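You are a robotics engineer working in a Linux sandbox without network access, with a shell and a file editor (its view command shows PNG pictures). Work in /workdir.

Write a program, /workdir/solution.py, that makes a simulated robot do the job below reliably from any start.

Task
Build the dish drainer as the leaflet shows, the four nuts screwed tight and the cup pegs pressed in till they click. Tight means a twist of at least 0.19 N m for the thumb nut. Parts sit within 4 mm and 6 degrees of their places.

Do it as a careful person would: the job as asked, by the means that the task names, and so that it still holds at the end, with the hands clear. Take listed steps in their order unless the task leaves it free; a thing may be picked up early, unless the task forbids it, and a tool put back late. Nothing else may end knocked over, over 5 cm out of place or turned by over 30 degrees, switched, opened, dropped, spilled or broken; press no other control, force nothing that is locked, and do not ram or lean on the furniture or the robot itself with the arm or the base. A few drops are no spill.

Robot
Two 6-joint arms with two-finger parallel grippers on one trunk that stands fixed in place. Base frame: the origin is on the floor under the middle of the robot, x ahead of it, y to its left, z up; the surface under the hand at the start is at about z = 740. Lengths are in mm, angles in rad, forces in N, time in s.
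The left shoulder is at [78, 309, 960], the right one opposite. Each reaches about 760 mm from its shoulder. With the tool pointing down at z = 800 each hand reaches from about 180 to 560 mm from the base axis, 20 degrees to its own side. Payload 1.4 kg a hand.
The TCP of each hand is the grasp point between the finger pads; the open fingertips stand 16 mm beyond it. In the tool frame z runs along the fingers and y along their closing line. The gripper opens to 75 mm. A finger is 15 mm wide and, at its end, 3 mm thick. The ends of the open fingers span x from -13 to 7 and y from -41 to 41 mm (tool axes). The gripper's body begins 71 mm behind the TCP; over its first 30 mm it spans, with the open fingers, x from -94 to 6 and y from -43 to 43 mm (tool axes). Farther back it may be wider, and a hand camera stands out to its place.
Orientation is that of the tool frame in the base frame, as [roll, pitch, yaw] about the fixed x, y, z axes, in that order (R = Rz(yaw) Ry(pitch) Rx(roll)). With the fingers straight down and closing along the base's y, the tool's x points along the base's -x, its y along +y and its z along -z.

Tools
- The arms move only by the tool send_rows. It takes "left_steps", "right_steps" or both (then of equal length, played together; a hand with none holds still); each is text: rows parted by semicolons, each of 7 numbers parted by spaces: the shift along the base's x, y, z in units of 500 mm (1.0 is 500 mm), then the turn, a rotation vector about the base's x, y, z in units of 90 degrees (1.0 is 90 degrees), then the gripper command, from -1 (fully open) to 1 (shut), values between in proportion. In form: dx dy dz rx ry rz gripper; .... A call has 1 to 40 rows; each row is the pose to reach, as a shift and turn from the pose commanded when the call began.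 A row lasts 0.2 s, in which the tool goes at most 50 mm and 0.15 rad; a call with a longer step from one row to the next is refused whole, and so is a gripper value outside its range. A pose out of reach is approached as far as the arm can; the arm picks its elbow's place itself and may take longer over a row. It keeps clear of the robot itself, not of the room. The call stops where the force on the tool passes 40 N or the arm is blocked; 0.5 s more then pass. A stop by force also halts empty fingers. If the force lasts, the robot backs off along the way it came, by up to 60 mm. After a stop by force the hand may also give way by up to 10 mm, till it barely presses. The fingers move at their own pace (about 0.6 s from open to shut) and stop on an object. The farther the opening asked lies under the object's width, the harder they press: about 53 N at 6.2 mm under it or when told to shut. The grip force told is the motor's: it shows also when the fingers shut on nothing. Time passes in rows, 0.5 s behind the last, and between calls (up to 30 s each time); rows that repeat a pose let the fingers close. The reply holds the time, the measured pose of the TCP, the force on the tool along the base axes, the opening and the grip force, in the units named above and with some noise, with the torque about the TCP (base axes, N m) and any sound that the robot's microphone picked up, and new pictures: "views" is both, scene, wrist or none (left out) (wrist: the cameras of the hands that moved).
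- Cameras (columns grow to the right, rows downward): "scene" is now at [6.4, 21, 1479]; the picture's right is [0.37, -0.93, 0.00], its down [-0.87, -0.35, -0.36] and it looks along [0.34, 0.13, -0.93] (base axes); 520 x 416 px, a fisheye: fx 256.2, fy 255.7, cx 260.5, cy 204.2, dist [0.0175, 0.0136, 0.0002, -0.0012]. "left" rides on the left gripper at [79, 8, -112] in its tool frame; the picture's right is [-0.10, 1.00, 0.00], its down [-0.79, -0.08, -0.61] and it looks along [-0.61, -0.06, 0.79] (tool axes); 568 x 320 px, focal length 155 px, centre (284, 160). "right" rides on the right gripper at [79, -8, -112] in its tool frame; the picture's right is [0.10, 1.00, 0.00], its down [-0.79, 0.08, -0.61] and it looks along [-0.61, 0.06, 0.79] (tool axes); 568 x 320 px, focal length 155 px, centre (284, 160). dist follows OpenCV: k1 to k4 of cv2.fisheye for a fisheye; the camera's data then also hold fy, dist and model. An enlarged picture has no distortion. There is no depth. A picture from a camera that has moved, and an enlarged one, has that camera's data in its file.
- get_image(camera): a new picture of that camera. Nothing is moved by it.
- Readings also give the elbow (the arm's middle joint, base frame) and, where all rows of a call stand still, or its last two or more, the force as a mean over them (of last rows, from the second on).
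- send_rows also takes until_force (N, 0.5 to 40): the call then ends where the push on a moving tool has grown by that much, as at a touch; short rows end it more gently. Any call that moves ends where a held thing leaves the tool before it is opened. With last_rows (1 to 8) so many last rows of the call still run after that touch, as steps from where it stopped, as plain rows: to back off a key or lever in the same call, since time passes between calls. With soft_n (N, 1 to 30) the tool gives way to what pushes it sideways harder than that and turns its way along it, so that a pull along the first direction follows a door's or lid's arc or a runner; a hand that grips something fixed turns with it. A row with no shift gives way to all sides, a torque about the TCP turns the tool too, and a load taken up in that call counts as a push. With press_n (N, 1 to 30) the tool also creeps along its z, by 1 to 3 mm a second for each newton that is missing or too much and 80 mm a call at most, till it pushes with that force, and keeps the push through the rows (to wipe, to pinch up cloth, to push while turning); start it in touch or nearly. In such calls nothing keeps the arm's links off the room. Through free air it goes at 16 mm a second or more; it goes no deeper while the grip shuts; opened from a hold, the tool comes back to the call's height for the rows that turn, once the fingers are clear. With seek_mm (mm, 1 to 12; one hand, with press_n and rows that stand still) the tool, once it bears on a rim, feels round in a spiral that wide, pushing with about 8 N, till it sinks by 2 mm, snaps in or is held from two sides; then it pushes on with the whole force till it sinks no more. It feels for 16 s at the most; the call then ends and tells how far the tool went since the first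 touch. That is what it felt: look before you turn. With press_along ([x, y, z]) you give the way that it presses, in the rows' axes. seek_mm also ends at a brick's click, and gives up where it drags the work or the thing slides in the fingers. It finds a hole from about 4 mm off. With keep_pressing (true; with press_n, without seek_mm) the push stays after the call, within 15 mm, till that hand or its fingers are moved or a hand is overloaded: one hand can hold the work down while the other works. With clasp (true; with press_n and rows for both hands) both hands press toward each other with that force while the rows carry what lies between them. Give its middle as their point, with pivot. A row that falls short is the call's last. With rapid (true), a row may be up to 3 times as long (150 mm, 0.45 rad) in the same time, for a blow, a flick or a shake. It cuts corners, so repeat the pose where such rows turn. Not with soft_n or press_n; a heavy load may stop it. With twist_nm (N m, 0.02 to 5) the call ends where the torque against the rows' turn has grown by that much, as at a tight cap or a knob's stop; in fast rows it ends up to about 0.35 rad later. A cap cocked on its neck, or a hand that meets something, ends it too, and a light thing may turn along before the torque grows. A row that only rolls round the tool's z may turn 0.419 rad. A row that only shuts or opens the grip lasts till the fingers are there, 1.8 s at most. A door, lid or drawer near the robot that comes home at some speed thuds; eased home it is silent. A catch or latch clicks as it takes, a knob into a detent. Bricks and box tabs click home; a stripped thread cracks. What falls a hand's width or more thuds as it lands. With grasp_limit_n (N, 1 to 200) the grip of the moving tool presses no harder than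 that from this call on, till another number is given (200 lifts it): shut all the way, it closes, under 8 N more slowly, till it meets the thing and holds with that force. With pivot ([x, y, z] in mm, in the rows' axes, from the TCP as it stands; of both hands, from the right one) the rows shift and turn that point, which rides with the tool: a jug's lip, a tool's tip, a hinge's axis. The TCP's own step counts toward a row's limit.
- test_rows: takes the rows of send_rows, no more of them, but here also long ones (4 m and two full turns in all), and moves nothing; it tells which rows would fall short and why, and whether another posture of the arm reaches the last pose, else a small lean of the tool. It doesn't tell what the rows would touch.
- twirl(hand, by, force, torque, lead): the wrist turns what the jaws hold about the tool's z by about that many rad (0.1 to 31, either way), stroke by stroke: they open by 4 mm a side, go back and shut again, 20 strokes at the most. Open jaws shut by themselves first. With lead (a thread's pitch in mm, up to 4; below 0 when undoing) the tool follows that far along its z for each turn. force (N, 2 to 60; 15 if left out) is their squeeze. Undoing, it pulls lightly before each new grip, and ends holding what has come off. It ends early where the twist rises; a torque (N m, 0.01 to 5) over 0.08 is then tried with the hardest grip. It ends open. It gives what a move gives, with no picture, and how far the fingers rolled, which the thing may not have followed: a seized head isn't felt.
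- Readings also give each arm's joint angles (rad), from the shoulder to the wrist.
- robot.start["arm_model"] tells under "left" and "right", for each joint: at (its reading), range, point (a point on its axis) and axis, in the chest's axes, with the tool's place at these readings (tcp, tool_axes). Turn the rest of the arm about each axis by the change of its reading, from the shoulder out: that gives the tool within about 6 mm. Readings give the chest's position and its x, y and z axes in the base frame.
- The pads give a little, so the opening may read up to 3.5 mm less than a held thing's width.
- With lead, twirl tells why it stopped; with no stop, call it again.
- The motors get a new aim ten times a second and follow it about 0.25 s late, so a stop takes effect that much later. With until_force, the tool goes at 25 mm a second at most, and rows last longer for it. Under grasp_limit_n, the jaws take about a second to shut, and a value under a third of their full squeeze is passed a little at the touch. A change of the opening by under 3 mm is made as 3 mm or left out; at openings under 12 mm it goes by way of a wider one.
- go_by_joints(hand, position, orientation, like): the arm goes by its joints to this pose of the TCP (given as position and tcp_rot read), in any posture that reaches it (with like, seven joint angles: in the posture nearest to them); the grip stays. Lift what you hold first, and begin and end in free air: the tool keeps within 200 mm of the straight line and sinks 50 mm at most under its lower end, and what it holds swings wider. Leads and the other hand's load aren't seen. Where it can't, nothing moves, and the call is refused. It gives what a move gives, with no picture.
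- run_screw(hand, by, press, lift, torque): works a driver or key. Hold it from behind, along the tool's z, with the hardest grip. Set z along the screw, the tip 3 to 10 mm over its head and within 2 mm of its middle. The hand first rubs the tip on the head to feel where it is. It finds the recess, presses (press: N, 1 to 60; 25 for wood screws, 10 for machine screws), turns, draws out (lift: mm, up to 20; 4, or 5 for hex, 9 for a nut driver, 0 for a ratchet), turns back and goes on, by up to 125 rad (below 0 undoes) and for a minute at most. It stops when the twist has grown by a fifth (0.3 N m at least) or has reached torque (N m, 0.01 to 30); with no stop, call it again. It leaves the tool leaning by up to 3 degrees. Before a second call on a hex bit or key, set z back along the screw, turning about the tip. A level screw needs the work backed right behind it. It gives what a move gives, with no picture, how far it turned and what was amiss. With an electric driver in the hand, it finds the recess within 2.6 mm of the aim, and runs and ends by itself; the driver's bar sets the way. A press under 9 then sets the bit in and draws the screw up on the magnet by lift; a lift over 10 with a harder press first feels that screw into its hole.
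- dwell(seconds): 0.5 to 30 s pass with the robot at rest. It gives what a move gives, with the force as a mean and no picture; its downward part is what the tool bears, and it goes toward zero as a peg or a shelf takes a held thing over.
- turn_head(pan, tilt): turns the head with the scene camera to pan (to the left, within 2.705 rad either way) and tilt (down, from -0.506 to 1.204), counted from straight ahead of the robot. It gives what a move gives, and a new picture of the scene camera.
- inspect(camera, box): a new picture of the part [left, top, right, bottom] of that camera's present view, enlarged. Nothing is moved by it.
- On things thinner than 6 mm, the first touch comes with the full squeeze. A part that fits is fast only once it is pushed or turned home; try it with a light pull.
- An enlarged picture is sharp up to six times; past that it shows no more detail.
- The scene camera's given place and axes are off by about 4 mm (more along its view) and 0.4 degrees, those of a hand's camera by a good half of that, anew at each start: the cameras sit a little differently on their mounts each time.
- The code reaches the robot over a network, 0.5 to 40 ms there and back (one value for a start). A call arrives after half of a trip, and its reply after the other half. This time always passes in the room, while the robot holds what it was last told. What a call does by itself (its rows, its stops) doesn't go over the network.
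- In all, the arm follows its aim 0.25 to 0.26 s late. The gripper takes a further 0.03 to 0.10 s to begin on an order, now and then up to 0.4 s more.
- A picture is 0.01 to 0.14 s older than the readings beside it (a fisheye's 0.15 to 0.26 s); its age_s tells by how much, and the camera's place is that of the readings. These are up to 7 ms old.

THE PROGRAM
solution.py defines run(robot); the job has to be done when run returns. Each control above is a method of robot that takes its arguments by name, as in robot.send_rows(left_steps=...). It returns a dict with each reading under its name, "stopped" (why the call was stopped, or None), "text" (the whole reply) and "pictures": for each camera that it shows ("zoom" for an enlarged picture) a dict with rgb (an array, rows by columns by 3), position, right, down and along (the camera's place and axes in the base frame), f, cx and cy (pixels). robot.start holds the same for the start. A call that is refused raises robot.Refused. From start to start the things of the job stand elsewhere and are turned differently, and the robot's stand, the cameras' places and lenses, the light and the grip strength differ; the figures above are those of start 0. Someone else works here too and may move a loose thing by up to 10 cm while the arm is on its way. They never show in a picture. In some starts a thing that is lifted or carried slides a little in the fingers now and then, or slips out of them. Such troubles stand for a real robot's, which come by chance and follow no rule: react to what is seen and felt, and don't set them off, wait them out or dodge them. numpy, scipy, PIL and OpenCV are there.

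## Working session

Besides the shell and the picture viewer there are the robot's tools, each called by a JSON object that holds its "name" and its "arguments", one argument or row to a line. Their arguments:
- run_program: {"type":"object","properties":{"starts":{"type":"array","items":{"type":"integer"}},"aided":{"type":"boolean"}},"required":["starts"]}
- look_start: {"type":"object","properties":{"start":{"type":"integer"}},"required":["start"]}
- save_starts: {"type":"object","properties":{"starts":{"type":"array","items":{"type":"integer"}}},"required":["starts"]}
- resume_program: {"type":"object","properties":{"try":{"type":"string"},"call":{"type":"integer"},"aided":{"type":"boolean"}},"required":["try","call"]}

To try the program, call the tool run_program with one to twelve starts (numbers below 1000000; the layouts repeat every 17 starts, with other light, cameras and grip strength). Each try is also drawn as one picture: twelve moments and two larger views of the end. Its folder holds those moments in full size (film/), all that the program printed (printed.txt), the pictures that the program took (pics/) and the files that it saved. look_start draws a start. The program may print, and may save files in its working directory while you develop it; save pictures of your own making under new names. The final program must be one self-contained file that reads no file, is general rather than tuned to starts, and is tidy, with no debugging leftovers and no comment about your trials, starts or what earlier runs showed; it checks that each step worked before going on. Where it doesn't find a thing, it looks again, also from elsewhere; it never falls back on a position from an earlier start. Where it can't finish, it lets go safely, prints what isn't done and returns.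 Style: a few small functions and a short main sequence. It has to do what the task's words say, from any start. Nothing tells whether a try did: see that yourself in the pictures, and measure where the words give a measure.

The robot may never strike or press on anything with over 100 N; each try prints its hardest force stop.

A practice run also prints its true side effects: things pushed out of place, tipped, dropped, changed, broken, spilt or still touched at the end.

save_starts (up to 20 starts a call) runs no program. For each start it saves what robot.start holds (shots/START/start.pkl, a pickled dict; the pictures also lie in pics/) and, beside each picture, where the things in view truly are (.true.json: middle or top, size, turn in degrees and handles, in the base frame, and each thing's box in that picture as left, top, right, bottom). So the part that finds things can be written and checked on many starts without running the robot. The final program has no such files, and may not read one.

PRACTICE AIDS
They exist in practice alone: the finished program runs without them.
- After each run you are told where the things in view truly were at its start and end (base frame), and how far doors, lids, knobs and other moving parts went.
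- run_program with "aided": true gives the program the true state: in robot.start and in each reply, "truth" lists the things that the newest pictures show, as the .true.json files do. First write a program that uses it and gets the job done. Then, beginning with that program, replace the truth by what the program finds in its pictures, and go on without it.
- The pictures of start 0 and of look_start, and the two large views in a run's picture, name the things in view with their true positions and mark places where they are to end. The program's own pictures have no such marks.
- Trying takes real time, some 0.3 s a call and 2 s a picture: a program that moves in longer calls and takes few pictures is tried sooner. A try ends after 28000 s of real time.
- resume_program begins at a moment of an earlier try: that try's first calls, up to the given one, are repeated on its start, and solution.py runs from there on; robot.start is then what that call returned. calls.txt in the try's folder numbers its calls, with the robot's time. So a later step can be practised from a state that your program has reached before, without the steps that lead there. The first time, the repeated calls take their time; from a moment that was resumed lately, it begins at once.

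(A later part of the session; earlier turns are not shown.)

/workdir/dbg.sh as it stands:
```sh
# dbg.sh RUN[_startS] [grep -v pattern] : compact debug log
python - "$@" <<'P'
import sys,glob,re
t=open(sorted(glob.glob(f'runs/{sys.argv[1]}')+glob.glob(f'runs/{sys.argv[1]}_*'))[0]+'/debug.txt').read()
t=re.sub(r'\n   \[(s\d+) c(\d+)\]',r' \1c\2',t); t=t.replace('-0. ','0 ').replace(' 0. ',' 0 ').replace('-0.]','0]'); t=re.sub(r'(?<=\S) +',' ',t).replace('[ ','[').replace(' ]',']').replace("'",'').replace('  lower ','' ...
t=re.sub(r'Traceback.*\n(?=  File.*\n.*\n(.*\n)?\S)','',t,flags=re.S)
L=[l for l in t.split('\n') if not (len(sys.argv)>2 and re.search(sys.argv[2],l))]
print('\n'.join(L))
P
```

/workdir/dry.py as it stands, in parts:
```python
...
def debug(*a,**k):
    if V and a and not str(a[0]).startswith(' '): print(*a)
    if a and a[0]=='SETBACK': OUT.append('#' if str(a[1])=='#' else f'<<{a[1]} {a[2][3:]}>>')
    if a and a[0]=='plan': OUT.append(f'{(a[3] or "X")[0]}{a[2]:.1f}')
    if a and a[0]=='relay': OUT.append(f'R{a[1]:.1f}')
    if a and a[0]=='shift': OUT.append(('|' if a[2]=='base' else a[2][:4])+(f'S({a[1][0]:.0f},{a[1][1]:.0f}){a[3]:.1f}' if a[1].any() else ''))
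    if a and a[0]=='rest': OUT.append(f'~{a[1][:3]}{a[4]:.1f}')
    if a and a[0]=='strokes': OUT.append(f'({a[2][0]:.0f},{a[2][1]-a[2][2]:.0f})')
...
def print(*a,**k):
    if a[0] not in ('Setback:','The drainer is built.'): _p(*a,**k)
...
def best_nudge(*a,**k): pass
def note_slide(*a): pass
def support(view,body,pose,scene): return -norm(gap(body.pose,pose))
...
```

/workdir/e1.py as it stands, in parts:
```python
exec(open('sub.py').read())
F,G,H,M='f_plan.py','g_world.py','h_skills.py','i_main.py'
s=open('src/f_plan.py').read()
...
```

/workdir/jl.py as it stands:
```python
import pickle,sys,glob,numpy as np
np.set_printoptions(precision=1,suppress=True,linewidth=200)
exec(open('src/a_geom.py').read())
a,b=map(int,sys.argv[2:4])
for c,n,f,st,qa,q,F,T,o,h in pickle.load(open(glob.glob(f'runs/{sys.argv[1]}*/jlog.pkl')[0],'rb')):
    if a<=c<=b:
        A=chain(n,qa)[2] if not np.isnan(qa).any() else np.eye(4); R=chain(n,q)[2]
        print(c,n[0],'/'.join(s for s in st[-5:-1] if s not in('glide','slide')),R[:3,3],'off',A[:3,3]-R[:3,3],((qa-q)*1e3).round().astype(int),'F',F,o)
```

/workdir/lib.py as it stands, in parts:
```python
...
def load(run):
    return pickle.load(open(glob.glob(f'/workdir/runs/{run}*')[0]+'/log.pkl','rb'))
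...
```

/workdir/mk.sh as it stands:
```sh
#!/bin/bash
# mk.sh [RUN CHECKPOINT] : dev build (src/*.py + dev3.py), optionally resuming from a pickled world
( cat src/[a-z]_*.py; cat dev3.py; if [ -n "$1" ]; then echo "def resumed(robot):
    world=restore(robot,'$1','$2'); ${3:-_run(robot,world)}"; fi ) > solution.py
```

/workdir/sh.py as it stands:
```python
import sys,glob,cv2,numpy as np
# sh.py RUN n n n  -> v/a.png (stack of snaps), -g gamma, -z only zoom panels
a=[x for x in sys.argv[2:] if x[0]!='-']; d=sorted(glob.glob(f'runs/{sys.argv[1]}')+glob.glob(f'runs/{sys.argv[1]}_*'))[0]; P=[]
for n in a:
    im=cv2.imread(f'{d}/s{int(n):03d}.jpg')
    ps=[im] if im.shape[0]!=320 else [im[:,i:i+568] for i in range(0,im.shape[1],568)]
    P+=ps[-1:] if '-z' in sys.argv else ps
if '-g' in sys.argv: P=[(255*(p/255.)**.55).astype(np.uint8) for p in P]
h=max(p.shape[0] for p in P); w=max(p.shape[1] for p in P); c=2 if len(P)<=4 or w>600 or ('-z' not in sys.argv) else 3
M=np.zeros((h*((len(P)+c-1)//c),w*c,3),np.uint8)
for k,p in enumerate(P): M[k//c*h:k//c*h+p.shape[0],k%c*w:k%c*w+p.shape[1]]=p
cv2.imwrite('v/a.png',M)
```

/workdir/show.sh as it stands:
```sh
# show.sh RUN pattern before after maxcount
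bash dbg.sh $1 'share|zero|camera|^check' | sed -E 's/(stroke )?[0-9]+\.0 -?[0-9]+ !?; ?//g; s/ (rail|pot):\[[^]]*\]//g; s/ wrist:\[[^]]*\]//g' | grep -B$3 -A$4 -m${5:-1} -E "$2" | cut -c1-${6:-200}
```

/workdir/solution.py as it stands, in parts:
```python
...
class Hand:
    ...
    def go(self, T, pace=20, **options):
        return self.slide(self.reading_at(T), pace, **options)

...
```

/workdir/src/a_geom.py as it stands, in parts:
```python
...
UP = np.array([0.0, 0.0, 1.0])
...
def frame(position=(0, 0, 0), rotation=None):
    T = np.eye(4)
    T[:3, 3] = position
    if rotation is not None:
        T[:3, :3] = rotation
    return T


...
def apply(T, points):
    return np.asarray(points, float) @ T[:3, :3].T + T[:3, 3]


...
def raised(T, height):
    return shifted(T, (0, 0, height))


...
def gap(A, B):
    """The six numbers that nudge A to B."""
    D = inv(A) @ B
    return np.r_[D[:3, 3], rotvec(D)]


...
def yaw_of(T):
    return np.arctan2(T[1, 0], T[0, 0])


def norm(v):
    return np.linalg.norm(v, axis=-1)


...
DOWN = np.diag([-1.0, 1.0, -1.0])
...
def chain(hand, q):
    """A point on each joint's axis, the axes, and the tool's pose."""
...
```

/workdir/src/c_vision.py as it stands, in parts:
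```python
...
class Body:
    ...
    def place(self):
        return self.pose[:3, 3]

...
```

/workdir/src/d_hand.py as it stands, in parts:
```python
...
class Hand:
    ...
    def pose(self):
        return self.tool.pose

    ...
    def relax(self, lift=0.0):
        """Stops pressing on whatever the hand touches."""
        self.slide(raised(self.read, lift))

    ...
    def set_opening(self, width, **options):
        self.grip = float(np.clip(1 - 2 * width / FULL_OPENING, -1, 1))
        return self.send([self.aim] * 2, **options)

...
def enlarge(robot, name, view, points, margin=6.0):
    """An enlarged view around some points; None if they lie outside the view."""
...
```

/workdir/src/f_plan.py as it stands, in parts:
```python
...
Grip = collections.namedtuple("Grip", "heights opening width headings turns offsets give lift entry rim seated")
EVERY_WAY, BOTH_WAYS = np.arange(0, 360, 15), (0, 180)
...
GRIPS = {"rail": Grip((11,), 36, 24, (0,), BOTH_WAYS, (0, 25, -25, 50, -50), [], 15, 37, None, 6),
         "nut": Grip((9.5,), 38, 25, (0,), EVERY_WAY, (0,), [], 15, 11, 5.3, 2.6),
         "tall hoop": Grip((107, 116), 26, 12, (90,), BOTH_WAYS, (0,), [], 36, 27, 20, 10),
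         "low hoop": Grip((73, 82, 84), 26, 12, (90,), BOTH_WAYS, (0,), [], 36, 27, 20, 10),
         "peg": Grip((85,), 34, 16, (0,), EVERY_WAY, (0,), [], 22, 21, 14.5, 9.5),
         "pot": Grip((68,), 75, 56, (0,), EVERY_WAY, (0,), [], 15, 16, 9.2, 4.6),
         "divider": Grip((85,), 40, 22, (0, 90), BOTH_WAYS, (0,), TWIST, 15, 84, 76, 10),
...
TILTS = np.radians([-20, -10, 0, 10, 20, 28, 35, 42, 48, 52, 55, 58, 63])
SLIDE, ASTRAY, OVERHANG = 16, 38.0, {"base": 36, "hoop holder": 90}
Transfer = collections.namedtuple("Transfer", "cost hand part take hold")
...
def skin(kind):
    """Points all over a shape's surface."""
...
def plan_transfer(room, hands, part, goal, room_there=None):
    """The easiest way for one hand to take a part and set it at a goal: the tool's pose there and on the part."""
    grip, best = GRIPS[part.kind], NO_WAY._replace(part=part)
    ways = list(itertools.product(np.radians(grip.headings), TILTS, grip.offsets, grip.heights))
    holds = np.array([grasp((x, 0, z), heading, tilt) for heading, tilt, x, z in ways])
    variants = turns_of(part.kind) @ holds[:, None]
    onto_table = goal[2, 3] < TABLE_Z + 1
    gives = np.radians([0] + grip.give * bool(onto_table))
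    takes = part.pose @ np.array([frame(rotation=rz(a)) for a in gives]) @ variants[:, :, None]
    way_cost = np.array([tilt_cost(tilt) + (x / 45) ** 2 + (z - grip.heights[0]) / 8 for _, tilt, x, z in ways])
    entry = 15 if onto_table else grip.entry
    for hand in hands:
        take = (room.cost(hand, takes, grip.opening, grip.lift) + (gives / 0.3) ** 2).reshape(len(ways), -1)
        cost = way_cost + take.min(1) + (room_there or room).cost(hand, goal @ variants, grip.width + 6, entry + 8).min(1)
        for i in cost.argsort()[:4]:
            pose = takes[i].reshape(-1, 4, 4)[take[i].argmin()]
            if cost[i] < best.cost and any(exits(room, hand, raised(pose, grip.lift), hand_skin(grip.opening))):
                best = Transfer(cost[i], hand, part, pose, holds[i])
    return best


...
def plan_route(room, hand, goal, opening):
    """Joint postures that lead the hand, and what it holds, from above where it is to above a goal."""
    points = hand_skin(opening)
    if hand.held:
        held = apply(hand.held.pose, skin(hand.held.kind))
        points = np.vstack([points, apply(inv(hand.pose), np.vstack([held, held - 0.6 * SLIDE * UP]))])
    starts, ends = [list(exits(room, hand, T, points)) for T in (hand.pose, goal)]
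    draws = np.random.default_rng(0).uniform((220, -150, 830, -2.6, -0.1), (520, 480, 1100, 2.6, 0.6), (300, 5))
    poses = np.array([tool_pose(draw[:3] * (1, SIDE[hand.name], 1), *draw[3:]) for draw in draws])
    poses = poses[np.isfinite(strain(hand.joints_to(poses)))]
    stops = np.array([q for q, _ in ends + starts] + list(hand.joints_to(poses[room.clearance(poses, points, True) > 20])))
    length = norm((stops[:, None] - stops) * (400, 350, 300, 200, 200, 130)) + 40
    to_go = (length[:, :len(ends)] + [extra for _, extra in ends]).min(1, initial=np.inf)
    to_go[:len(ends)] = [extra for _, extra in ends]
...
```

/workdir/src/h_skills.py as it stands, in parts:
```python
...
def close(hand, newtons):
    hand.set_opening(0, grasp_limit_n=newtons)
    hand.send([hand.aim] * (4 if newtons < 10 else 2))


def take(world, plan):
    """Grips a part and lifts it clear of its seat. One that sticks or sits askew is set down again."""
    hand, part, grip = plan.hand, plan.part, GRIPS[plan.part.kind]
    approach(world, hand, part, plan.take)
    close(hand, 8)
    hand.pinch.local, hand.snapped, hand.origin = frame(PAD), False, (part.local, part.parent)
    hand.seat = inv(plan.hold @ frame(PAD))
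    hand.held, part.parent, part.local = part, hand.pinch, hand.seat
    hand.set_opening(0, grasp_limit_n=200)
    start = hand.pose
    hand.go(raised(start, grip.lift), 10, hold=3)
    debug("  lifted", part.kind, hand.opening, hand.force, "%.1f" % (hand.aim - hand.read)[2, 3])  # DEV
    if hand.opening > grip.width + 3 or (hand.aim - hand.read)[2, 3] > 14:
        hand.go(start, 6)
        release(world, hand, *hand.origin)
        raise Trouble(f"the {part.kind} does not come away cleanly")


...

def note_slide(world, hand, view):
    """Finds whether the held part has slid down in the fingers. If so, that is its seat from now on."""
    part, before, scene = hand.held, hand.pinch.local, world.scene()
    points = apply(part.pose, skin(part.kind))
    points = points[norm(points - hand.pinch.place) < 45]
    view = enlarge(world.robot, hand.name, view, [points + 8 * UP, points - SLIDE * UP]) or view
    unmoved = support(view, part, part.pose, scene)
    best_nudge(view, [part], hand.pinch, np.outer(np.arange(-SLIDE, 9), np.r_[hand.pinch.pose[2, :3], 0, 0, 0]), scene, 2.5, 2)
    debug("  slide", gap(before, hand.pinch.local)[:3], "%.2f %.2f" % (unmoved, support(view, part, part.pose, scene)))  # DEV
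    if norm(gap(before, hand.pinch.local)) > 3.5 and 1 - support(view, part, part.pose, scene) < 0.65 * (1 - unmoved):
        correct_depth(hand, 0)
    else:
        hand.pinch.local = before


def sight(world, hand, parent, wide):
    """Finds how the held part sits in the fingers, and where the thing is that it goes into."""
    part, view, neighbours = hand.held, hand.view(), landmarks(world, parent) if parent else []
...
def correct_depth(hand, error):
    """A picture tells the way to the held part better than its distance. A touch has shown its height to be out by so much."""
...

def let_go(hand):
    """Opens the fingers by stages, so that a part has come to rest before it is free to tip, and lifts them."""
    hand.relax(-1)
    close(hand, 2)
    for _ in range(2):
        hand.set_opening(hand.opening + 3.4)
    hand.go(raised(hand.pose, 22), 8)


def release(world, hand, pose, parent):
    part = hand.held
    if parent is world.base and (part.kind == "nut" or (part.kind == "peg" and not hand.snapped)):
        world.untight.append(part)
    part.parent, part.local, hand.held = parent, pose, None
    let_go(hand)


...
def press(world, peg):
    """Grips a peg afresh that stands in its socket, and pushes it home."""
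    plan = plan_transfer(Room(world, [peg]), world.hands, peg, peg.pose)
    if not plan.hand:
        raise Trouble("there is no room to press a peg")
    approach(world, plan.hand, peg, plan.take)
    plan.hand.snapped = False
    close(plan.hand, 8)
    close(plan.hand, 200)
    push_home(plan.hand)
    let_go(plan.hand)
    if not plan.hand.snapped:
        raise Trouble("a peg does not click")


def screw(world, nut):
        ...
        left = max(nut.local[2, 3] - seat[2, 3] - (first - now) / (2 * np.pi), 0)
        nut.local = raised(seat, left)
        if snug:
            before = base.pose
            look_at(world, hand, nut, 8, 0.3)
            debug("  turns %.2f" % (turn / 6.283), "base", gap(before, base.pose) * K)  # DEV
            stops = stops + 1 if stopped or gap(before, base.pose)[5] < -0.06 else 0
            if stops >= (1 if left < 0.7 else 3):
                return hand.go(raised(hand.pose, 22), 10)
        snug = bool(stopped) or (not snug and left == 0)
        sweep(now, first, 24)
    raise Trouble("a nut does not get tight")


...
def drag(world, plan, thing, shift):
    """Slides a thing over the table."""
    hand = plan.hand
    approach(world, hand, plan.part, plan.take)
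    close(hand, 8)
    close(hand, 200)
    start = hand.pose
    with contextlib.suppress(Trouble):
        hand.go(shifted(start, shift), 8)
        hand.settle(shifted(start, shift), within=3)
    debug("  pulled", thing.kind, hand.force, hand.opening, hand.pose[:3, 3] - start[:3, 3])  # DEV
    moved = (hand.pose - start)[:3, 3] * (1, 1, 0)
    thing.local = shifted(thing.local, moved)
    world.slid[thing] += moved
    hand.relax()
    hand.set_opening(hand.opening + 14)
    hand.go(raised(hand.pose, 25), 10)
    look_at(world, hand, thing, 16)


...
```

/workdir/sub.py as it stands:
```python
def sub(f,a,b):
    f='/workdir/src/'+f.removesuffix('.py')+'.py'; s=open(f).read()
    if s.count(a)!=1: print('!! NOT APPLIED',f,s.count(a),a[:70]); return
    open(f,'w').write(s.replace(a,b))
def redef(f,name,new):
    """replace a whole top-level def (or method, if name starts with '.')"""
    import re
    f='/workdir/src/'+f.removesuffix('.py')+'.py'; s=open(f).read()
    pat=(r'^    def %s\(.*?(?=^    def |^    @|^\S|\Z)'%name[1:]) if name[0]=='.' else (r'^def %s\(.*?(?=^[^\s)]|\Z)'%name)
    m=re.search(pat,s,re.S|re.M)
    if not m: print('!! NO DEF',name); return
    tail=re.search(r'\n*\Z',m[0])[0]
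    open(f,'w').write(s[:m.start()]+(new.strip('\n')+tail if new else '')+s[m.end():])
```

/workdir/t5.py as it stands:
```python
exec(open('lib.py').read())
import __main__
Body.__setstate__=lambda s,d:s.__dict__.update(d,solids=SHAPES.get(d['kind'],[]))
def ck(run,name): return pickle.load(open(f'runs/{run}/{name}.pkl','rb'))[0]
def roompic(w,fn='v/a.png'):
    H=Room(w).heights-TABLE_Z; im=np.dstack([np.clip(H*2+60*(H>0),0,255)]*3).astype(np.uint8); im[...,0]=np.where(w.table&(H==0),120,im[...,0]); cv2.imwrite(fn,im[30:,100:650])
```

View /workdir/v/a.png

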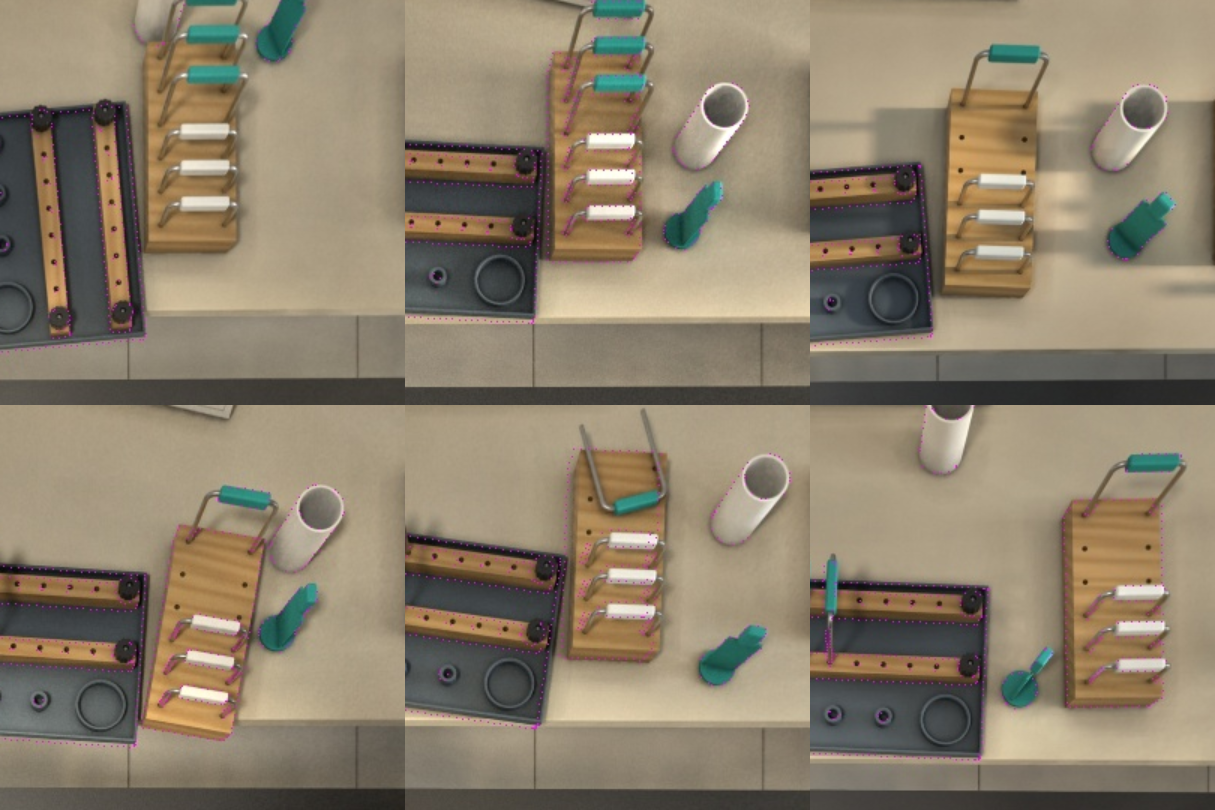

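```bash
cd /workdir && bash show.sh 054_start113 "left the tool" 8 14 1 200; python - <<'E'
exec(open('t5.py').read())
for r,c in (('054_start113',1228),('052_start66',1316),('052_start56',1003),('053_start93',1029)):
    J=pickle.load(open(f'runs/{r}/jlog.pkl','rb'))
    for j in J:
        if c-1<=j[0]<=c+1:
            T=chain(j[1],j[5])[2]; print(r,j[0],T[:3,3],'tilt',np.degrees(np.arccos(-T[2,2])).round(),'head',np.degrees(yaw_of(T@frame(rotation=DOWN))).round(),j[6],j[8])
E
```

```text
  look {hoop holder: 0.89} hoop holder:[2.2 2.2 0 0 0 5.3] s111c1212
CHECKPOINT tall_hoop1 1212
plan tall hoop 0.2897409129382861 right [526.7 -337.5 746.1] [-17. 38. 8.8]
  look {tall hoop: 0.74, hoop holder: 1.0} hoop holder:[1.5 1.6 0 0 0 -0.5] tall hoop:[0.1 0.3 -0.1 -5.1 2.4 -5.2] s112c1218
  TRUE tall hoop stand [-2. -9.4 1.] tilt 0 
  look {tall hoop: 0.8, hoop holder: 1.0} hoop holder:[0.4 0.7 0 0 0 1.] tall hoop:[0 0.1 -0.1 -1.6 -2.6 -0.5] s113c1222
  TRUE tall hoop stand [-1.7 -10.3 0.9] tilt 0 
  there tall hoop [-5.8 0.1 -0.7] [-0.1 0.5 -0.1 1.4 8.8 4.7]
STOPPED stopped in row 7 (right hand): the held thing left the tool; the commanded pose is now the measured one
SETBACK the tall hoop is not in the right hand [<lambda>, build, do_step, add_part, carry, take, go, slide, glide, _logged, send] 1229
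CHECKPOINT tall_hoop 1244
shift [0. 0 0.] base inf
CHECKPOINT tall_hoop1 1244
plan tall hoop 0.3423508694424961 right [528.9 -342.7 745.9] [-17. 38. 8.8]
  look {tall hoop: 0.79, hoop holder: 1.0} hoop holder:[2.7 -0.2 0 0 0 2.2] tall hoop:[0.1 0 -0.1 0.3 -16.8 -2.2] s115c1249
  TRUE tall hoop stand [-3. -8.3 0.8] tilt 1 
  look {tall hoop: 0.85, hoop holder: 0.99} hoop holder:[1.1 -0.2 0 0 0 -1.] tall hoop:[0.1 0.1 -0.1 0.1 -5.5 0.5] s116c1252
  TRUE tall hoop stand [-2.1 -8.5 0.7] tilt 1 
  there tall hoop [-3.9 -0.8 -1.] [0.1 0.3 -0.5 1.5 1. -5.3]
  lifted tall hoop 11.2 [-1. 0 -1.9] 2.0
  slide [0. 0 0.] 0.94 0.94
  look {tall hoop: 0.9, base: 0.9, rail: 0.98} pinch:[-0.9 -0.1 -0.2 6.8 0 -2.] base:[0.2 0.1 0 0 0 0.7] s117c1265
  TRUE tall hoop held [-1.7 -4.6 1.2] tilt 0 rel [-0.5 -0.5 1.2]
054_start113 1227 [ 526.9 -329.7  860.9] tilt 9.0 head -86.0 [-0.2  0.5 -0.4] 11.9
054_start113 1228 [ 526.9 -329.4  861. ] tilt 9.0 head -86.0 [1.1 0.1 1.1] 11.2
054_start113 1229 [ 526.3 -328.9  894.6] tilt 9.0 head -86.0 [-0.9 -0.2 -2.4] 0.0
052_start66 1315 [ 502.2 -195.2  867.1] tilt 9.0 head -92.0 [-0.7 -0.2 -0.3] 12.0
052_start66 1316 [ 502.2 -195.2  867.1] tilt 9.0 head -92.0 [-0.5  0.6 -0.1] 11.1
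052_start66 1317 [ 498.6 -193.4  899.8] tilt 9.0 head -92.0 [-0.3 -0.1 -2.2] 0.0
052_start56 1002 [ 503.6 -200.6  869.6] tilt 44.0 head 93.0 [ 1.7 -1.2  0.1] 11.9
052_start56 1003 [ 503.6 -200.9  869.5] tilt 44.0 head 93.0 [ 0.8 -0.3  0.1] 11.2
052_start56 1004 [ 502.1 -201.1  901.7] tilt 44.0 head 92.0 [-1.1  0.8 -2.4] 0.0
053_start93 1028 [ 492.8 -135.6  880.5] tilt 58.0 head -94.0 [ 0.  -0.7  1. ] 11.8
053_start93 1029 [ 492.3 -135.7  880.1] tilt 58.0 head -94.0 [-7.9  4.8 -0.1] 11.1
053_start93 1030 [ 491.9 -135.5  915.4] tilt 58.0 head -93.0 [-4.5  3.5 -2.3] 11.1
```

```bash
cd /workdir && cat > x2.py <<'E'
exec(open('sub.py').read())
sub('f_plan.py','"pot": Grip((68,), 75, 56, (0,), EVERY_WAY, (0,), [], 15, 16, 9.2, 4.6)','"pot": Grip((50, 68), 75, 56, (0,), EVERY_WAY, (0,), [], 35, 16, 9.2, 4.6)')
sub('f_plan.py','(z - grip.heights[0]) / 8 for','min((z - grip.heights[0]) / 8, 1.5) for')
redef('h_skills.py','let_go','''
def lift_off(hand, part):
    hand.go(raised(hand.pose, GRIPS[part.kind].lift + 8), 8)


def let_go(hand, part):
    """Opens the fingers by stages, so that a part has come to rest before it is free to tip, and lifts them."""
    hand.relax(-1)
    close(hand, 2)
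    for _ in range(2):
        hand.set_opening(hand.opening + 3.4)
    lift_off(hand, part)
''')
sub('h_skills.py','''part.parent, part.local, hand.held = parent, pose, None
    let_go(hand)''','''part.parent, part.local, hand.held = parent, pose, None
    let_go(hand, part)''')
sub('h_skills.py','let_go(plan.hand)','let_go(plan.hand, peg)')
sub('h_skills.py','''        let_go(hand)
    hoop.local''','''        let_go(hand, hoop)
    hoop.local''')
sub('h_skills.py','return hand.go(raised(hand.pose, 22), 10)','return lift_off(hand, nut)')
sub('h_skills.py','''    hand.go(raised(hand.pose, 25), 10)
    look_at''','''    lift_off(hand, plan.part)
    look_at''')
E
python x2.py; grep -n "let_go\|lift_off" src/*.py | cut -c1-120; grep CHECKPOINT runs/054_start110/debug.txt | tail -20 | tr '\n' ' '; python dry.py 8 14 10 6; ./mk.sh 054_start110 peg0 && python -c "import solution"
```

```text
src/h_skills.py:199:def lift_off(hand, part):
src/h_skills.py:203:def let_go(hand, part):
src/h_skills.py:209:    lift_off(hand, part)
src/h_skills.py:217:    let_go(hand, part)
src/h_skills.py:312:    let_go(plan.hand, peg)
src/h_skills.py:350:                return lift_off(hand, nut)
src/h_skills.py:374:        let_go(hand, hoop)
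src/h_skills.py:395:    lift_off(hand, plan.part)
CHECKPOINT low_hoop0 1493 CHECKPOINT peg 1493 CHECKPOINT peg3 1493 CHECKPOINT peg2 1552 CHECKPOINT peg1 1607 CHECKPOINT peg0 1660 CHECKPOINT pot 1660 CHECKPOINT pot1 1660 CHECKPOINT pot 1780 CHECKPOINT pot1 1780 CHECKPOINT pot 1880 CHECKPOINT pot1 1880 CHECKPOINT pot 1980 CHECKPOINT pot1 1980 CHECKPOINT pot 2080 CHECKPOINT pot1 2080 CHECKPOINT pot 2180 CHECKPOINT pot1 2180 CHECKPOINT pot 2280 CHECKPOINT pot1 2280 8 31s 1061s ~pot0.6 ~nut0.9 |S(-140,-20)0.7 l0.0 l0.0 | r0.0 (0,120) r0.0 (0,144) l0.0 (0,156) l0.0 (0,156) | r2.9 r2.5 r4.0 R1.5 hoopS(-33,1)0.0 r1.3 | r2.8 r0.1 r0.0 | l0.0 l0.2 l0.7 | l0.0 | r0.0
14 31s 1037s ~nut2.0 ~nut2.6 ~nut3.5 |S(-140,20)0.1 l1.2 l0.3 | l0.0 (0,156) l0.2 (10,156) l1.0 (0,156) l5.1 (10,144) | r1.0 r1.7 Xinf R1.6 hoopS(-62,3)0.0 r0.6 hoopS(38,-3)0.0 | r3.0 r0.1 r0.1 | l0.0 l0.0 l0.0 | r1.5 | Xinf R11.5 r0.8
10 28s 999s ~nut0.6 ~nut0.8 |S(-140,-10)0.0 l0.4 l0.1 | l0.0 (10,156) r0.0 (0,144) l0.0 (0,156) r1.1 (0,132) | r1.0 r0.6 r0.9 | r2.7 r0.1 r0.0 | l0.0 l0.0 l0.0 | r3.1 | r0.0
6 29s 1019s ~nut0.5 ~nut0.9 ~nut0.9 |S(-150,-10)0.0 l0.0 l0.0 | l0.0 (0,156) l0.0 (0,156) l0.0 (0,156) l0.2 (0,156) | r0.0 r0.0 r0.0 | r0.1 r0.0 r2.6 | l0.7 l0.3 l0.0 | r1.4 | r1.1
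```

{"name": "resume_program", "arguments": {
  "try": "054_start110",
  "call": 1660,
  "aided": true
}}

```text
start 110: the program ran to its end; ended at 3482 s after 195 calls; force stops 0; side effects: none; picture: runs/055_start110/film.png
truly, at the start (base frame, mm): drainer base middle [489.0, 100.0, 761.0], turned -94.0 degrees; drainer rail middle [453.0, 304.0, 750.0], turned 5.0 degrees; drainer rail middle [445.0, 358.0, 750.0], turned 0.0 degrees; tall hoop middle [580.0, -145.0, 806.0], turned -3.0 degrees; tall hoop middle [538.0, -143.0, 806.0], turned -3.0 degrees; tall hoop middle [496.0, -141.0, 806.0], turned -3.0 degrees; low hoop middle [454.0, -139.0, 788.0], turned -3.0 degrees; low hoop middle [412.0, -137.0, 788.0], turned -3.0 degrees; low hoop middle [370.0, -135.0, 788.0], turned -3.0 degrees; cutlery pot middle [294.0, 2.0, 780.0], turned -145.0 degrees; pot divider middle [419.0, -293.0, 790.0], turned -101.0 degrees; thumb nut middle [265.0, 292.0, 747.0], turned -149.0 degrees; thumb nut middle [285.0, 162.0, 747.0], turned 20.0 degrees; thumb nut middle [330.0, -245.0, 747.0], turned -78.0 degrees; thumb nut middle [293.0, -123.0, 747.0], turned -153.0 degrees; cup peg middle [486.0, 464.0, 795.0], turned -107.0 degrees
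truly, at the end (base frame, mm): drainer base middle [349.0, 92.0, 761.0], turned -96.0 degrees; drainer rail middle [426.0, 84.0, 759.0], turned -96.0 degrees; drainer rail middle [347.0, 92.0, 759.0], turned -96.0 degrees; tall hoop middle [388.0, 102.0, 810.0], turned -96.0 degrees; tall hoop middle [392.0, 135.0, 810.0], turned -96.0 degrees; tall hoop middle [395.0, 176.0, 810.0], turned 84.0 degrees; low hoop middle [378.0, 3.0, 792.0], turned -96.0 degrees; low hoop middle [381.0, 35.0, 792.0], turned -96.0 degrees; low hoop middle [385.0, 72.0, 793.0], turned -96.0 degrees; cutlery pot middle [535.0, 281.0, 768.0], turned 91.0 degrees; pot divider middle [419.0, -293.0, 790.0], turned -101.0 degrees; thumb nut middle [335.0, -32.0, 776.0], turned -71.0 degrees; thumb nut middle [414.0, -40.0, 776.0], turned 13.0 degrees; thumb nut middle [359.0, 217.0, 776.0], turned -97.0 degrees; cup peg middle [281.0, 79.0, 799.0], turned -126.0 degrees; cup peg middle [287.0, 144.0, 800.0], turned -109.0 degrees
Setback: the pot or its place is not to be seen
Setback: the pot or its place is not to be seen
Setback: the pot or its place is not to be seen
Setback: the pot or its place is not to be seen
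Setback: the pot or its place is not to be seen
Setback: the pot or its place is not to be seen
Setback: the pot is not in the left hand
Not done: pot not built in, divider not built in
real time 227
```

```bash
cd /workdir && bash show.sh 055_start110 "pot or its place" 22 12 1 200; python jl.py 055_start110 1660 1690 | cut -c1-150; python sh.py 055_start110 0 1 2
```

```text
CHECKPOINT pot 1675
shift [0. 0 0.] base inf
CHECKPOINT pot1 1675
plan pot 0.0 left [361.8 429.8 740.] [100. -66. 8.8]
  look {pot: 0.64} s1c1680
  TRUE pot stand [3.5 -1.1 0] tilt 0 
  look {pot: 0.64} s2c1684
  TRUE pot stand [4.1 -1. 0] tilt 0 
  there pot [-2.9 -0.4 0.6] [0 0.4 0.4 -0.5 3.4 -6.1]
  lifted pot 53.9 [-0.1 0.2 -0.6] 0.4
  slide [-0.1 -0.1 14.] 0.15 0.24
  look {pot: 0.21, base: 0.4, rail: 0.86} pinch:[1.5 -0.1 0.7 0.4 12.8 0] base:[0.1 0.2 0 0 0 2.1] s3c1697
  TRUE pot held [1.9 -0.2 32.3] tilt 1 rel [-5.2 -0.2 32.3]
SETBACK the pot or its place is not to be seen [<lambda>, build, do_step, add_part, carry, give, insert, line_up, g, sight] 1697
  slide [-0.1 0 15.] 0.11 0.25
  look {pot: 0.13, base: 0.35, rail: 0.88} pinch:[1. -0.1 0.5 1.8 -9.7 0] base:[-0.8 0.3 0 0 0 1.1] s5c1720
  TRUE pot held [1.9 0.2 31.] tilt 1 rel [-4.9 -0.7 31.]
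SETBACK the pot or its place is not to be seen [<lambda>, build, give, insert, line_up, g, sight] 1720
  slide [0 -0.1 9.] 0.18 0.24
  look {pot: 0.25, base: 0.82, rail: 0.88} pinch:[1.3 0.1 0.4 -3.9 19.3 -0.2] base:[-0.5 0.5 0 0 0 2.1] s7c1742
  TRUE pot held [1. 1.1 32.9] tilt 1 rel [-5.4 -2.4 32.9]
SETBACK the pot or its place is not to be seen [<lambda>, build, give, insert, line_up, g, sight] 1742
  slide [0 0 -2.] 0.24 0.27
  look {pot: 0.21, base: 0.67, rail: 0.6} pinch:[1.3 0.1 0.9 0.8 27.1 0.1] base:[0.2 0.2 0 0 0 -1.1] s9c1763
  TRUE pot held [-2.8 -2.4 32.] tilt 1 rel [-1.7 -5.9 32.]
SETBACK the pot or its place is not to be seen [<lambda>, build, give, insert, line_up, g, sight] 1763
1661 l back_off/relax [289.7 206.4 864.1] off [0.4 1.2 0.7] [ -6   4  -7  12  -2 -14] F [ 2.9  1.  -0.2] 21.9
1662 l back_off/go [288.2 206.3 903.2] off [1.2 0.2 1. ] [-2  3 -7  5  0 -4] F [ 0.2  1.1 -1.1] 21.9
1663 r back_off/relax [ 111.2 -546.5 1020.5] off [0.1 0.2 0.2] [ 1  1 -2  3  0  1] F [0.2 0.4 0. ] 17.9
1665 l park/move/swing [ 149.5  547.3 1042.3] off [ 1.5 -0.   0.6] [ 5  1 -3  0 -1  0] F [-0.2  0.1 -1.6] 21.9
1666 l move/go [ 109.5  548.4 1022.1] off [1.2 0.2 0.9] [  2  -1  -2   0  -7 -10] F [2.4 2.2 2.7] 21.9
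1676 l move/go [ 257.7  545.3 1096.3] off [ 1.5 -1.   0.3] [ 6  3 -6  5  2  4] F [-2.  -1.9 -2.7] 21.9
1677 l travel/move/swing [357.7 431.6 958.5] off [ 2.8 -0.4 -2.2] [ 5 10 -5 -6 -2 -7] F [ 0.1 -1.2  1.5] 75.0
1678 l move/go [358.4 432.  847.3] off [ 2.7 -0.5 -1.1] [ 3  9 -8 -2 -4 -3] F [-0.6  0.5  1.8] 75.0
1679 l approach/g/look_at/view [358.4 432.  847.3] off [ 2.7 -0.5 -1.1] [ 3  9 -8 -2 -4 -3] F [-0.8 -0.1  1.5] 75.0
1681 l come_down/settle [358.  430.1 819.2] off [ 2.4  0.6 -0.7] [  1  11 -13   4  -1   1] F [-0.3  0.4  1.1] 75.0
1682 l take/approach/come_down/settle [360.1 430.8 818.7] off [ 2.2  0.4 -0.8] [  1  10 -12   4  -1   0] F [-1.8 -1.6  0.3] 75.0
1683 l approach/g/look_at/view [360.2 430.8 818.7] off [ 2.1  0.4 -0.8] [  1  10 -12   4  -1   1] F [-2.  -1.1  0.3] 75.0
1685 l come_down/settle [357.2 431.2 800.4] off [ 3.  -0.4 -0.2] [ 6  6 -9  0  0 -1] F [-1.6 -0.6  1.3] 75.0
1686 l take/approach/come_down/settle [359.9 431.1 799.8] off [ 2.7 -0.7  0.2] [ 6  3 -7  0  0  0] F [-2.9 -0.4  0.6] 75.0
1687 l carry/take/close/set_opening [359.9 431.4 800.2] off [ 2.7 -1.  -0.2] [ 5  5 -8  1 -2 -1] F [ 0.  -0.1  0. ] 55.4
1688 l add_part/carry/take/close [359.9 431.4 800.2] off [ 2.7 -1.  -0.2] [ 5  5 -8  1 -2 -1] F [-0.6 -0.5  0.6] 55.4
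1689 l add_part/carry/take/set_opening [359.8 431.6 800.2] off [ 2.8 -1.2 -0.2] [ 6  6 -9  2 -2 -2] F [0.5 0.6 0.7] 54.7
1690 l take/go [358.7 431.4 834.9] off [0.9 0.1 0.4] [ 2  2 -5  2  0 -5] F [-0.1  0.2 -0.6] 53.9
```

View /workdir/v/a.png

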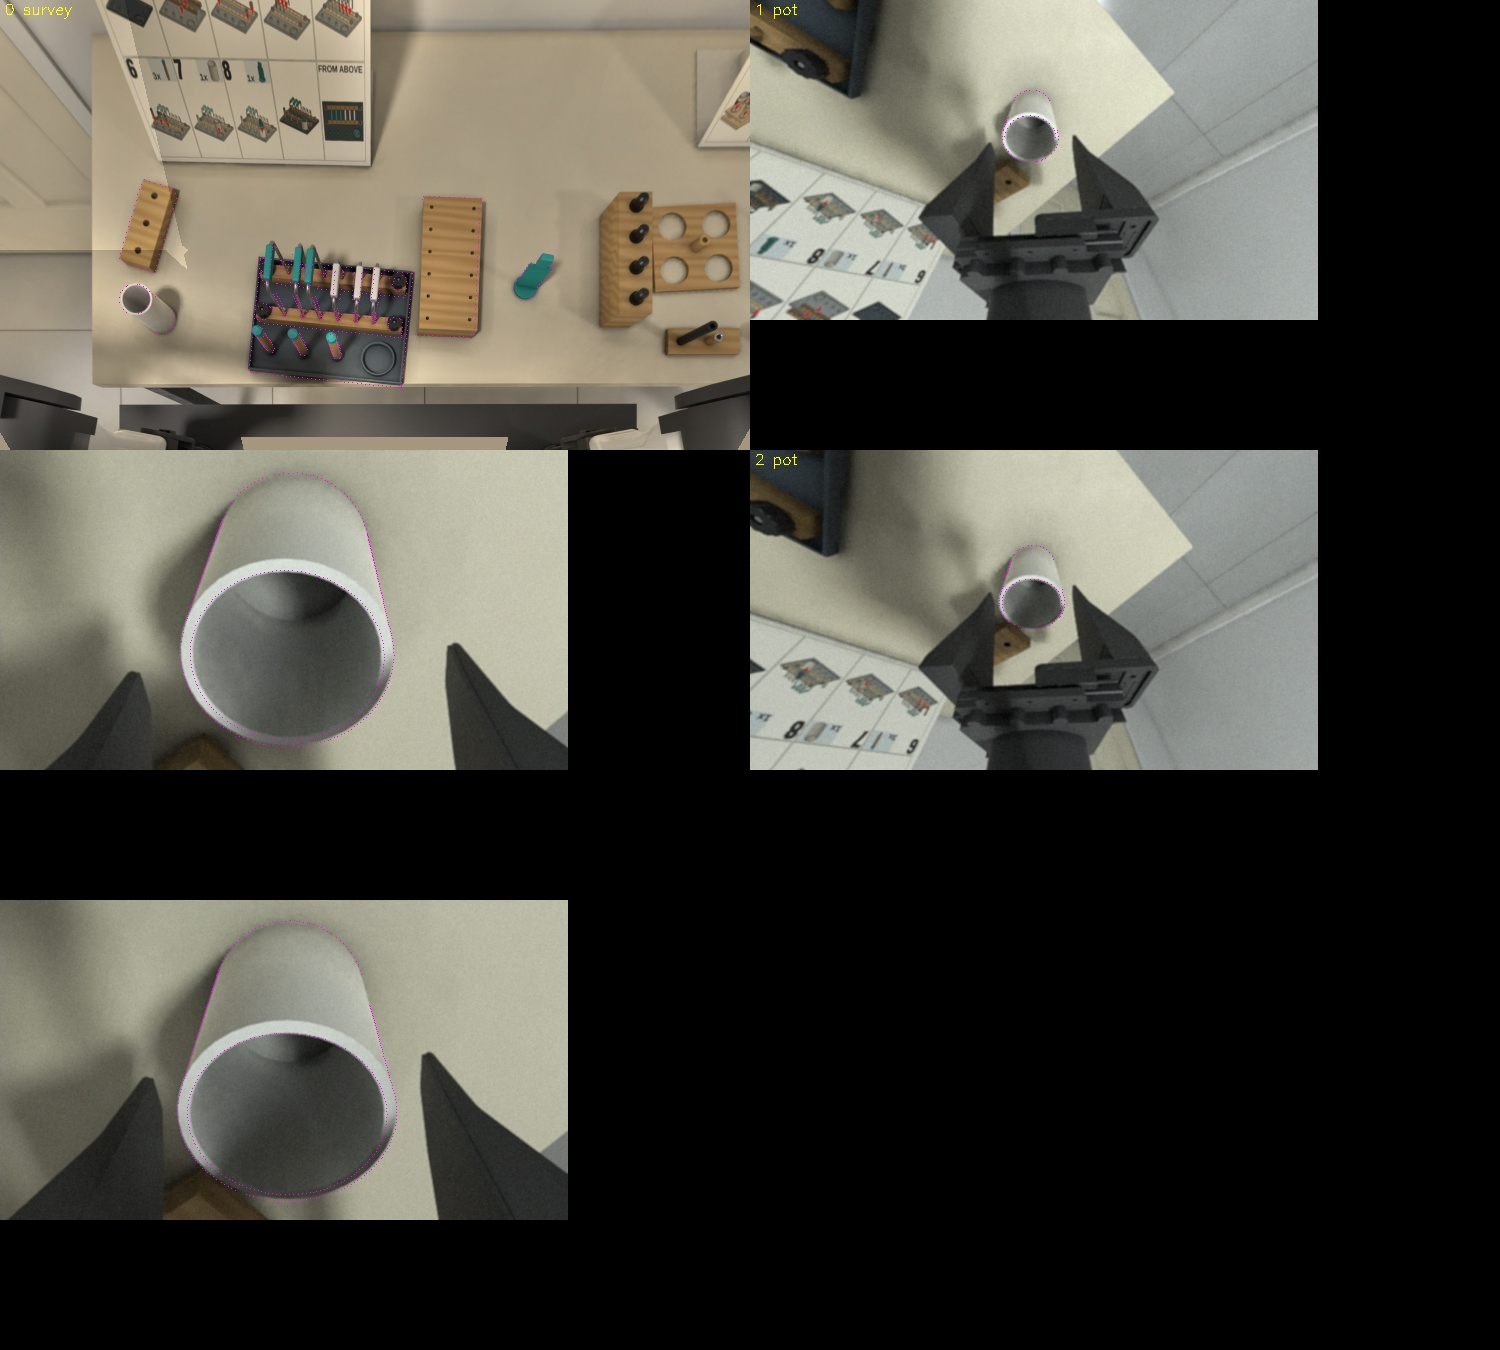

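```bash
cd /workdir && cat > x2.py <<'E'
exec(open('sub.py').read())
redef('h_skills.py','note_slide','''
def note_slide(world, hand, view):
    """Finds how far the held part has slid down in the fingers. That is its seat from now on."""
    part, before, scene = hand.held, hand.pinch.local, world.scene()
    points, height = apply(part.pose, skin(part.kind)), part.place[2]
    depth = int(max(points[:, 2].max() - hand.pinch.place[2], 0)) + 7
    points = points[norm(points - hand.pinch.place) < 45]
    view = enlarge(world.robot, hand.name, view, [points + 8 * UP, points - depth * UP]) or view
    unmoved = support(view, part, part.pose, scene)
    best_nudge(view, [part], hand.pinch, np.outer(np.arange(-depth, 9), np.r_[hand.pinch.pose[2, :3], 0, 0, 0]), scene, 2.5, 2)
    debug("  slide", gap(before, hand.pinch.local)[:3], "%.2f %.2f" % (unmoved, support(view, part, part.pose, scene)))  # DEV
    if norm(gap(before, hand.pinch.local)) > 3.5 and 1 - support(view, part, part.pose, scene) < 0.65 * (1 - unmoved):
        correct_depth(hand, 0)
    else:
        hand.pinch.local = before
    return height - part.place[2]
''')
sub('h_skills.py','''    if hand.opening > grip.width + 3 or (hand.aim - hand.read)[2, 3] > 14:
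        hand.go(start, 6)
''','''    slid = note_slide(world, hand, hand.view())
    if hand.opening > grip.width + 3 or (hand.aim - hand.read)[2, 3] > 14 or slid > SLIDE:
        hand.go(raised(start, slid), 6)
''')
sub('h_skills.py','One that sticks or sits askew is set down again.','One that sticks, sits askew or slides far is set down again.')
sub('f_plan.py','SLIDE, ASTRAY, OVERHANG = 16,','SLIDE, ASTRAY, OVERHANG = 9.5,')
sub('f_plan.py','held - 0.6 * SLIDE * UP','held - SLIDE * UP')
E
python x2.py; sed -i 's/^def note_slide(\*a): pass/def note_slide(*a): return 0/' dry.py; grep -n SLIDE src/*.py | cut -c1-140; ./mk.sh 054_start110 peg0 && python -c "import solution"
```

```text
src/f_plan.py:17:SLIDE, ASTRAY, OVERHANG = 9.5, 38.0, {"base": 36, "hoop holder": 90}
src/f_plan.py:271:        points = np.vstack([points, apply(inv(hand.pose), np.vstack([held, held - SLIDE * UP]))])
src/h_skills.py:106:    if hand.opening > grip.width + 3 or (hand.aim - hand.read)[2, 3] > 14 or slid > SLIDE:
```

{"name": "resume_program", "arguments": {
  "try": "054_start110",
  "call": 1660,
  "aided": true
}}

```text
start 110: the program ran to its end; ended at 3493 s after 260 calls; force stops 0; side effects: none; picture: runs/056_start110/film.png
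truly, at the start (base frame, mm): drainer base middle [489.0, 100.0, 761.0], turned -94.0 degrees; drainer rail middle [453.0, 304.0, 750.0], turned 5.0 degrees; drainer rail middle [445.0, 358.0, 750.0], turned 0.0 degrees; tall hoop middle [580.0, -145.0, 806.0], turned -3.0 degrees; tall hoop middle [538.0, -143.0, 806.0], turned -3.0 degrees; tall hoop middle [496.0, -141.0, 806.0], turned -3.0 degrees; low hoop middle [454.0, -139.0, 788.0], turned -3.0 degrees; low hoop middle [412.0, -137.0, 788.0], turned -3.0 degrees; low hoop middle [370.0, -135.0, 788.0], turned -3.0 degrees; cutlery pot middle [294.0, 2.0, 780.0], turned -145.0 degrees; pot divider middle [419.0, -293.0, 790.0], turned -101.0 degrees; thumb nut middle [265.0, 292.0, 747.0], turned -149.0 degrees; thumb nut middle [285.0, 162.0, 747.0], turned 20.0 degrees; thumb nut middle [330.0, -245.0, 747.0], turned -78.0 degrees; thumb nut middle [293.0, -123.0, 747.0], turned -153.0 degrees; cup peg middle [486.0, 464.0, 795.0], turned -107.0 degrees
truly, at the end (base frame, mm): drainer base middle [349.0, 92.0, 761.0], turned -96.0 degrees; drainer rail middle [426.0, 84.0, 759.0], turned -96.0 degrees; drainer rail middle [347.0, 92.0, 759.0], turned -96.0 degrees; tall hoop middle [388.0, 105.0, 810.0], turned -95.0 degrees; tall hoop middle [391.0, 139.0, 810.0], turned -95.0 degrees; tall hoop middle [395.0, 172.0, 810.0], turned 84.0 degrees; low hoop middle [378.0, 3.0, 792.0], turned -96.0 degrees; low hoop middle [381.0, 35.0, 792.0], turned -96.0 degrees; low hoop middle [385.0, 72.0, 793.0], turned -96.0 degrees; cutlery pot middle [274.0, -2.0, 789.0], turned 80.0 degrees; pot divider middle [274.0, -3.0, 803.0], turned -95.0 degrees; thumb nut middle [335.0, -32.0, 776.0], turned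 -71.0 degrees; thumb nut middle [439.0, 209.0, 776.0], turned -90.0 degrees; thumb nut middle [414.0, -40.0, 776.0], turned 13.0 degrees; thumb nut middle [359.0, 217.0, 776.0], turned -97.0 degrees; cup peg middle [281.0, 79.0, 799.0], turned -126.0 degrees
The drainer is built.
real time 175
```

```bash
cd /workdir && bash show.sh 056_start110 "plan pot" 0 26 1 150; grep VERD runs/056_start110/debug.txt; grep "CHECKPOINT nut1 " runs/054_start128/debug.txt | head -1; ./mk.sh 054_start128 nut1s "world.untight.pop(0) if False else 0; _run(robot,world)"; grep -c . solution.py;  grep CHECKPOINT runs/054_start128/debug.txt | tail -8 | tr '\n' ' '
```

```text
plan pot 0.0 left [361.8 429.8 740.] [100. -66. 8.8]
  look {pot: 0.66} s1c1680
  TRUE pot stand [3.5 -1. 0] tilt 0 
  look {pot: 0.64} s2c1684
  TRUE pot stand [4.2 -0.7 0] tilt 0 
  there pot [-2.3 -0.7 0.2] [0.6 -0.1 0 1.8 0.6 -6.3]
  lifted pot 54.7 [2.4 0.7 -1.8] 1.0
  slide [0 0 -1.] 0.71 0.65
  slide [0 0 -1.] 0.68 0.65
  look {pot: 0.86, base: 0.46, rail: 0.91} pinch:[0.3 -0.1 -0.5 0.6 -4.5 -0.4] base:[0 0.4 0 0 0 3.7] s3c1702
  TRUE pot held [1.7 -4.1 1.4] tilt 0 rel [-1.3 -0.4 1.4]
  miss [1.8 -4.1 12.6 -1.5 -8. 2.8]
  look {pot: 0.93, base: 0.56, rail: 0.87} pinch:[0.3 -0.1 -0.5 0.5 -4.1 -0.5] base:[0 -0.1 0 0 0 -0.6] s4c1706
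  TRUE pot held [1.9 -3.9 0.8] tilt 0 rel [-1.5 -0.1 0.8]
  miss [1.1 -0.5 -1. 6.8 -1.6 7.]
  look {pot: 0.92, base: 0.51, rail: 0.88} pinch:[0.3 -0.1 -0.4 0.3 -4.2 -0.4] base:[-0.2 0.3 0 0 0 1.] s5c1710
  TRUE pot held [2.1 -3.4 0.8] tilt 0 rel [-1.8 -0.3 0.8]
  miss [-0.4 -1. 0 0.5 4. -0.1]
12.5 0 -1.2; lower 9.2 0 -0.4; lower 4.9 0 -0.9; lower 1.4 0 2.9; lower 0.6 1 7.4;
  slide [0 0 -1.] 0.64 0.64
  look {pot: 0.88, base: 0.59, rail: 0.82} pinch:[0.3 0 0.1 -1. 0.1 -0.2] base:[-0.2 0.3 0 0 0 1.6] s6c1719
  TRUE pot held [2.8 -3.9 0.9] tilt 0 rel [-1.3 0 0.9]
  seated 0 0 [-1. 0.2 1.1 3.1 2.1 -2.3]
  look {pot: 0.77, base: 0.38, rail: 0.85} base:[-1.2 0.7 0 0 0 -10.5] s7c1727
  TRUE pot stand [2.1 -5. -0.3] tilt 0 rel [-0.2 -0.2 -0.3]
CHECKPOINT pot0 1727
CHECKPOINT divider 1727
VERDICT 15 of 17: rail 0.6/0, rail 0.3/0, tall 0.6/0, tall 1.2/0, tall 0.9/0, low  0.6/0, low  2.4/4, low  1.1/1, pot 1.8/0, divi 2.7/0, nut 1.1/0, nut 1.1/0, nut 0.7/0, nut 1.2/0, peg 0.3/0
CHECKPOINT nut1 836
1651
CHECKPOINT nut 285 CHECKPOINT nut4 285 CHECKPOINT nut3s 347 CHECKPOINT nut3 484 CHECKPOINT nut2s 557 CHECKPOINT nut2 662 CHECKPOINT nut1s 733 CHECKPOINT nut1 836 
```

```bash
cd /workdir && ./mk.sh 054_start128 nut1 "do_step(world,'nut')" && python -c "import solution" && tail -3 solution.py
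```

```text
sight=recorded(sight); look_at=recorded(look_at)
def resumed(robot):
    world=restore(robot,'054_start128','nut1'); do_step(world,'nut')
```

{"name": "resume_program", "arguments": {
  "try": "054_start128",
  "call": 836,
  "aided": true
}}

```text
start 128: the program ran to its end; ended at 2231 s after 190 calls; force stops 0; side effects: none; picture: runs/057_start128/film.png
truly, at the start (base frame, mm): drainer base middle [364.0, 50.0, 761.0], turned -91.0 degrees; drainer rail middle [362.0, 249.0, 750.0], turned 5.0 degrees; drainer rail middle [362.0, 307.0, 750.0], turned 0.0 degrees; tall hoop middle [458.0, -193.0, 806.0], turned -2.0 degrees; tall hoop middle [416.0, -192.0, 806.0], turned -2.0 degrees; tall hoop middle [374.0, -191.0, 806.0], turned -2.0 degrees; low hoop middle [332.0, -190.0, 788.0], turned -2.0 degrees; low hoop middle [290.0, -188.0, 788.0], turned -2.0 degrees; low hoop middle [248.0, -187.0, 788.0], turned -2.0 degrees; cutlery pot middle [451.0, -373.0, 780.0], turned -141.0 degrees; pot divider middle [357.0, -317.0, 790.0], turned 48.0 degrees; thumb nut middle [260.0, 376.0, 747.0], turned -23.0 degrees; thumb nut middle [513.0, -74.0, 747.0], turned 123.0 degrees; thumb nut middle [181.0, -50.0, 747.0], turned 13.0 degrees; thumb nut middle [242.0, -363.0, 747.0], turned 21.0 degrees; cup peg middle [340.0, 385.0, 795.0], turned -77.0 degrees
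truly, at the end (base frame, mm): drainer base middle [330.0, 34.0, 761.0], turned -93.0 degrees; drainer rail middle [328.0, 34.0, 759.0], turned -93.0 degrees; drainer rail middle [408.0, 31.0, 759.0], turned -93.0 degrees; tall hoop middle [458.0, -193.0, 806.0], turned -2.0 degrees; tall hoop middle [416.0, -192.0, 806.0], turned -2.0 degrees; tall hoop middle [374.0, -191.0, 806.0], turned -2.0 degrees; low hoop middle [332.0, -190.0, 788.0], turned -2.0 degrees; low hoop middle [290.0, -188.0, 788.0], turned -2.0 degrees; low hoop middle [248.0, -187.0, 788.0], turned -2.0 degrees; cutlery pot middle [451.0, -373.0, 780.0], turned -141.0 degrees; pot divider middle [357.0, -317.0, 790.0], turned 48.0 degrees; thumb nut middle [414.0, 155.0, 776.0], turned 153.0 degrees; thumb nut middle [322.0, -90.0, 776.0], turned -14.0 degrees; thumb nut middle [335.0, 159.0, 776.0], turned 156.0 degrees; thumb nut middle [402.0, -95.0, 776.0], turned 165.0 degrees; cup peg middle [340.0, 385.0, 795.0], turned -77.0 degrees
real time 274
```

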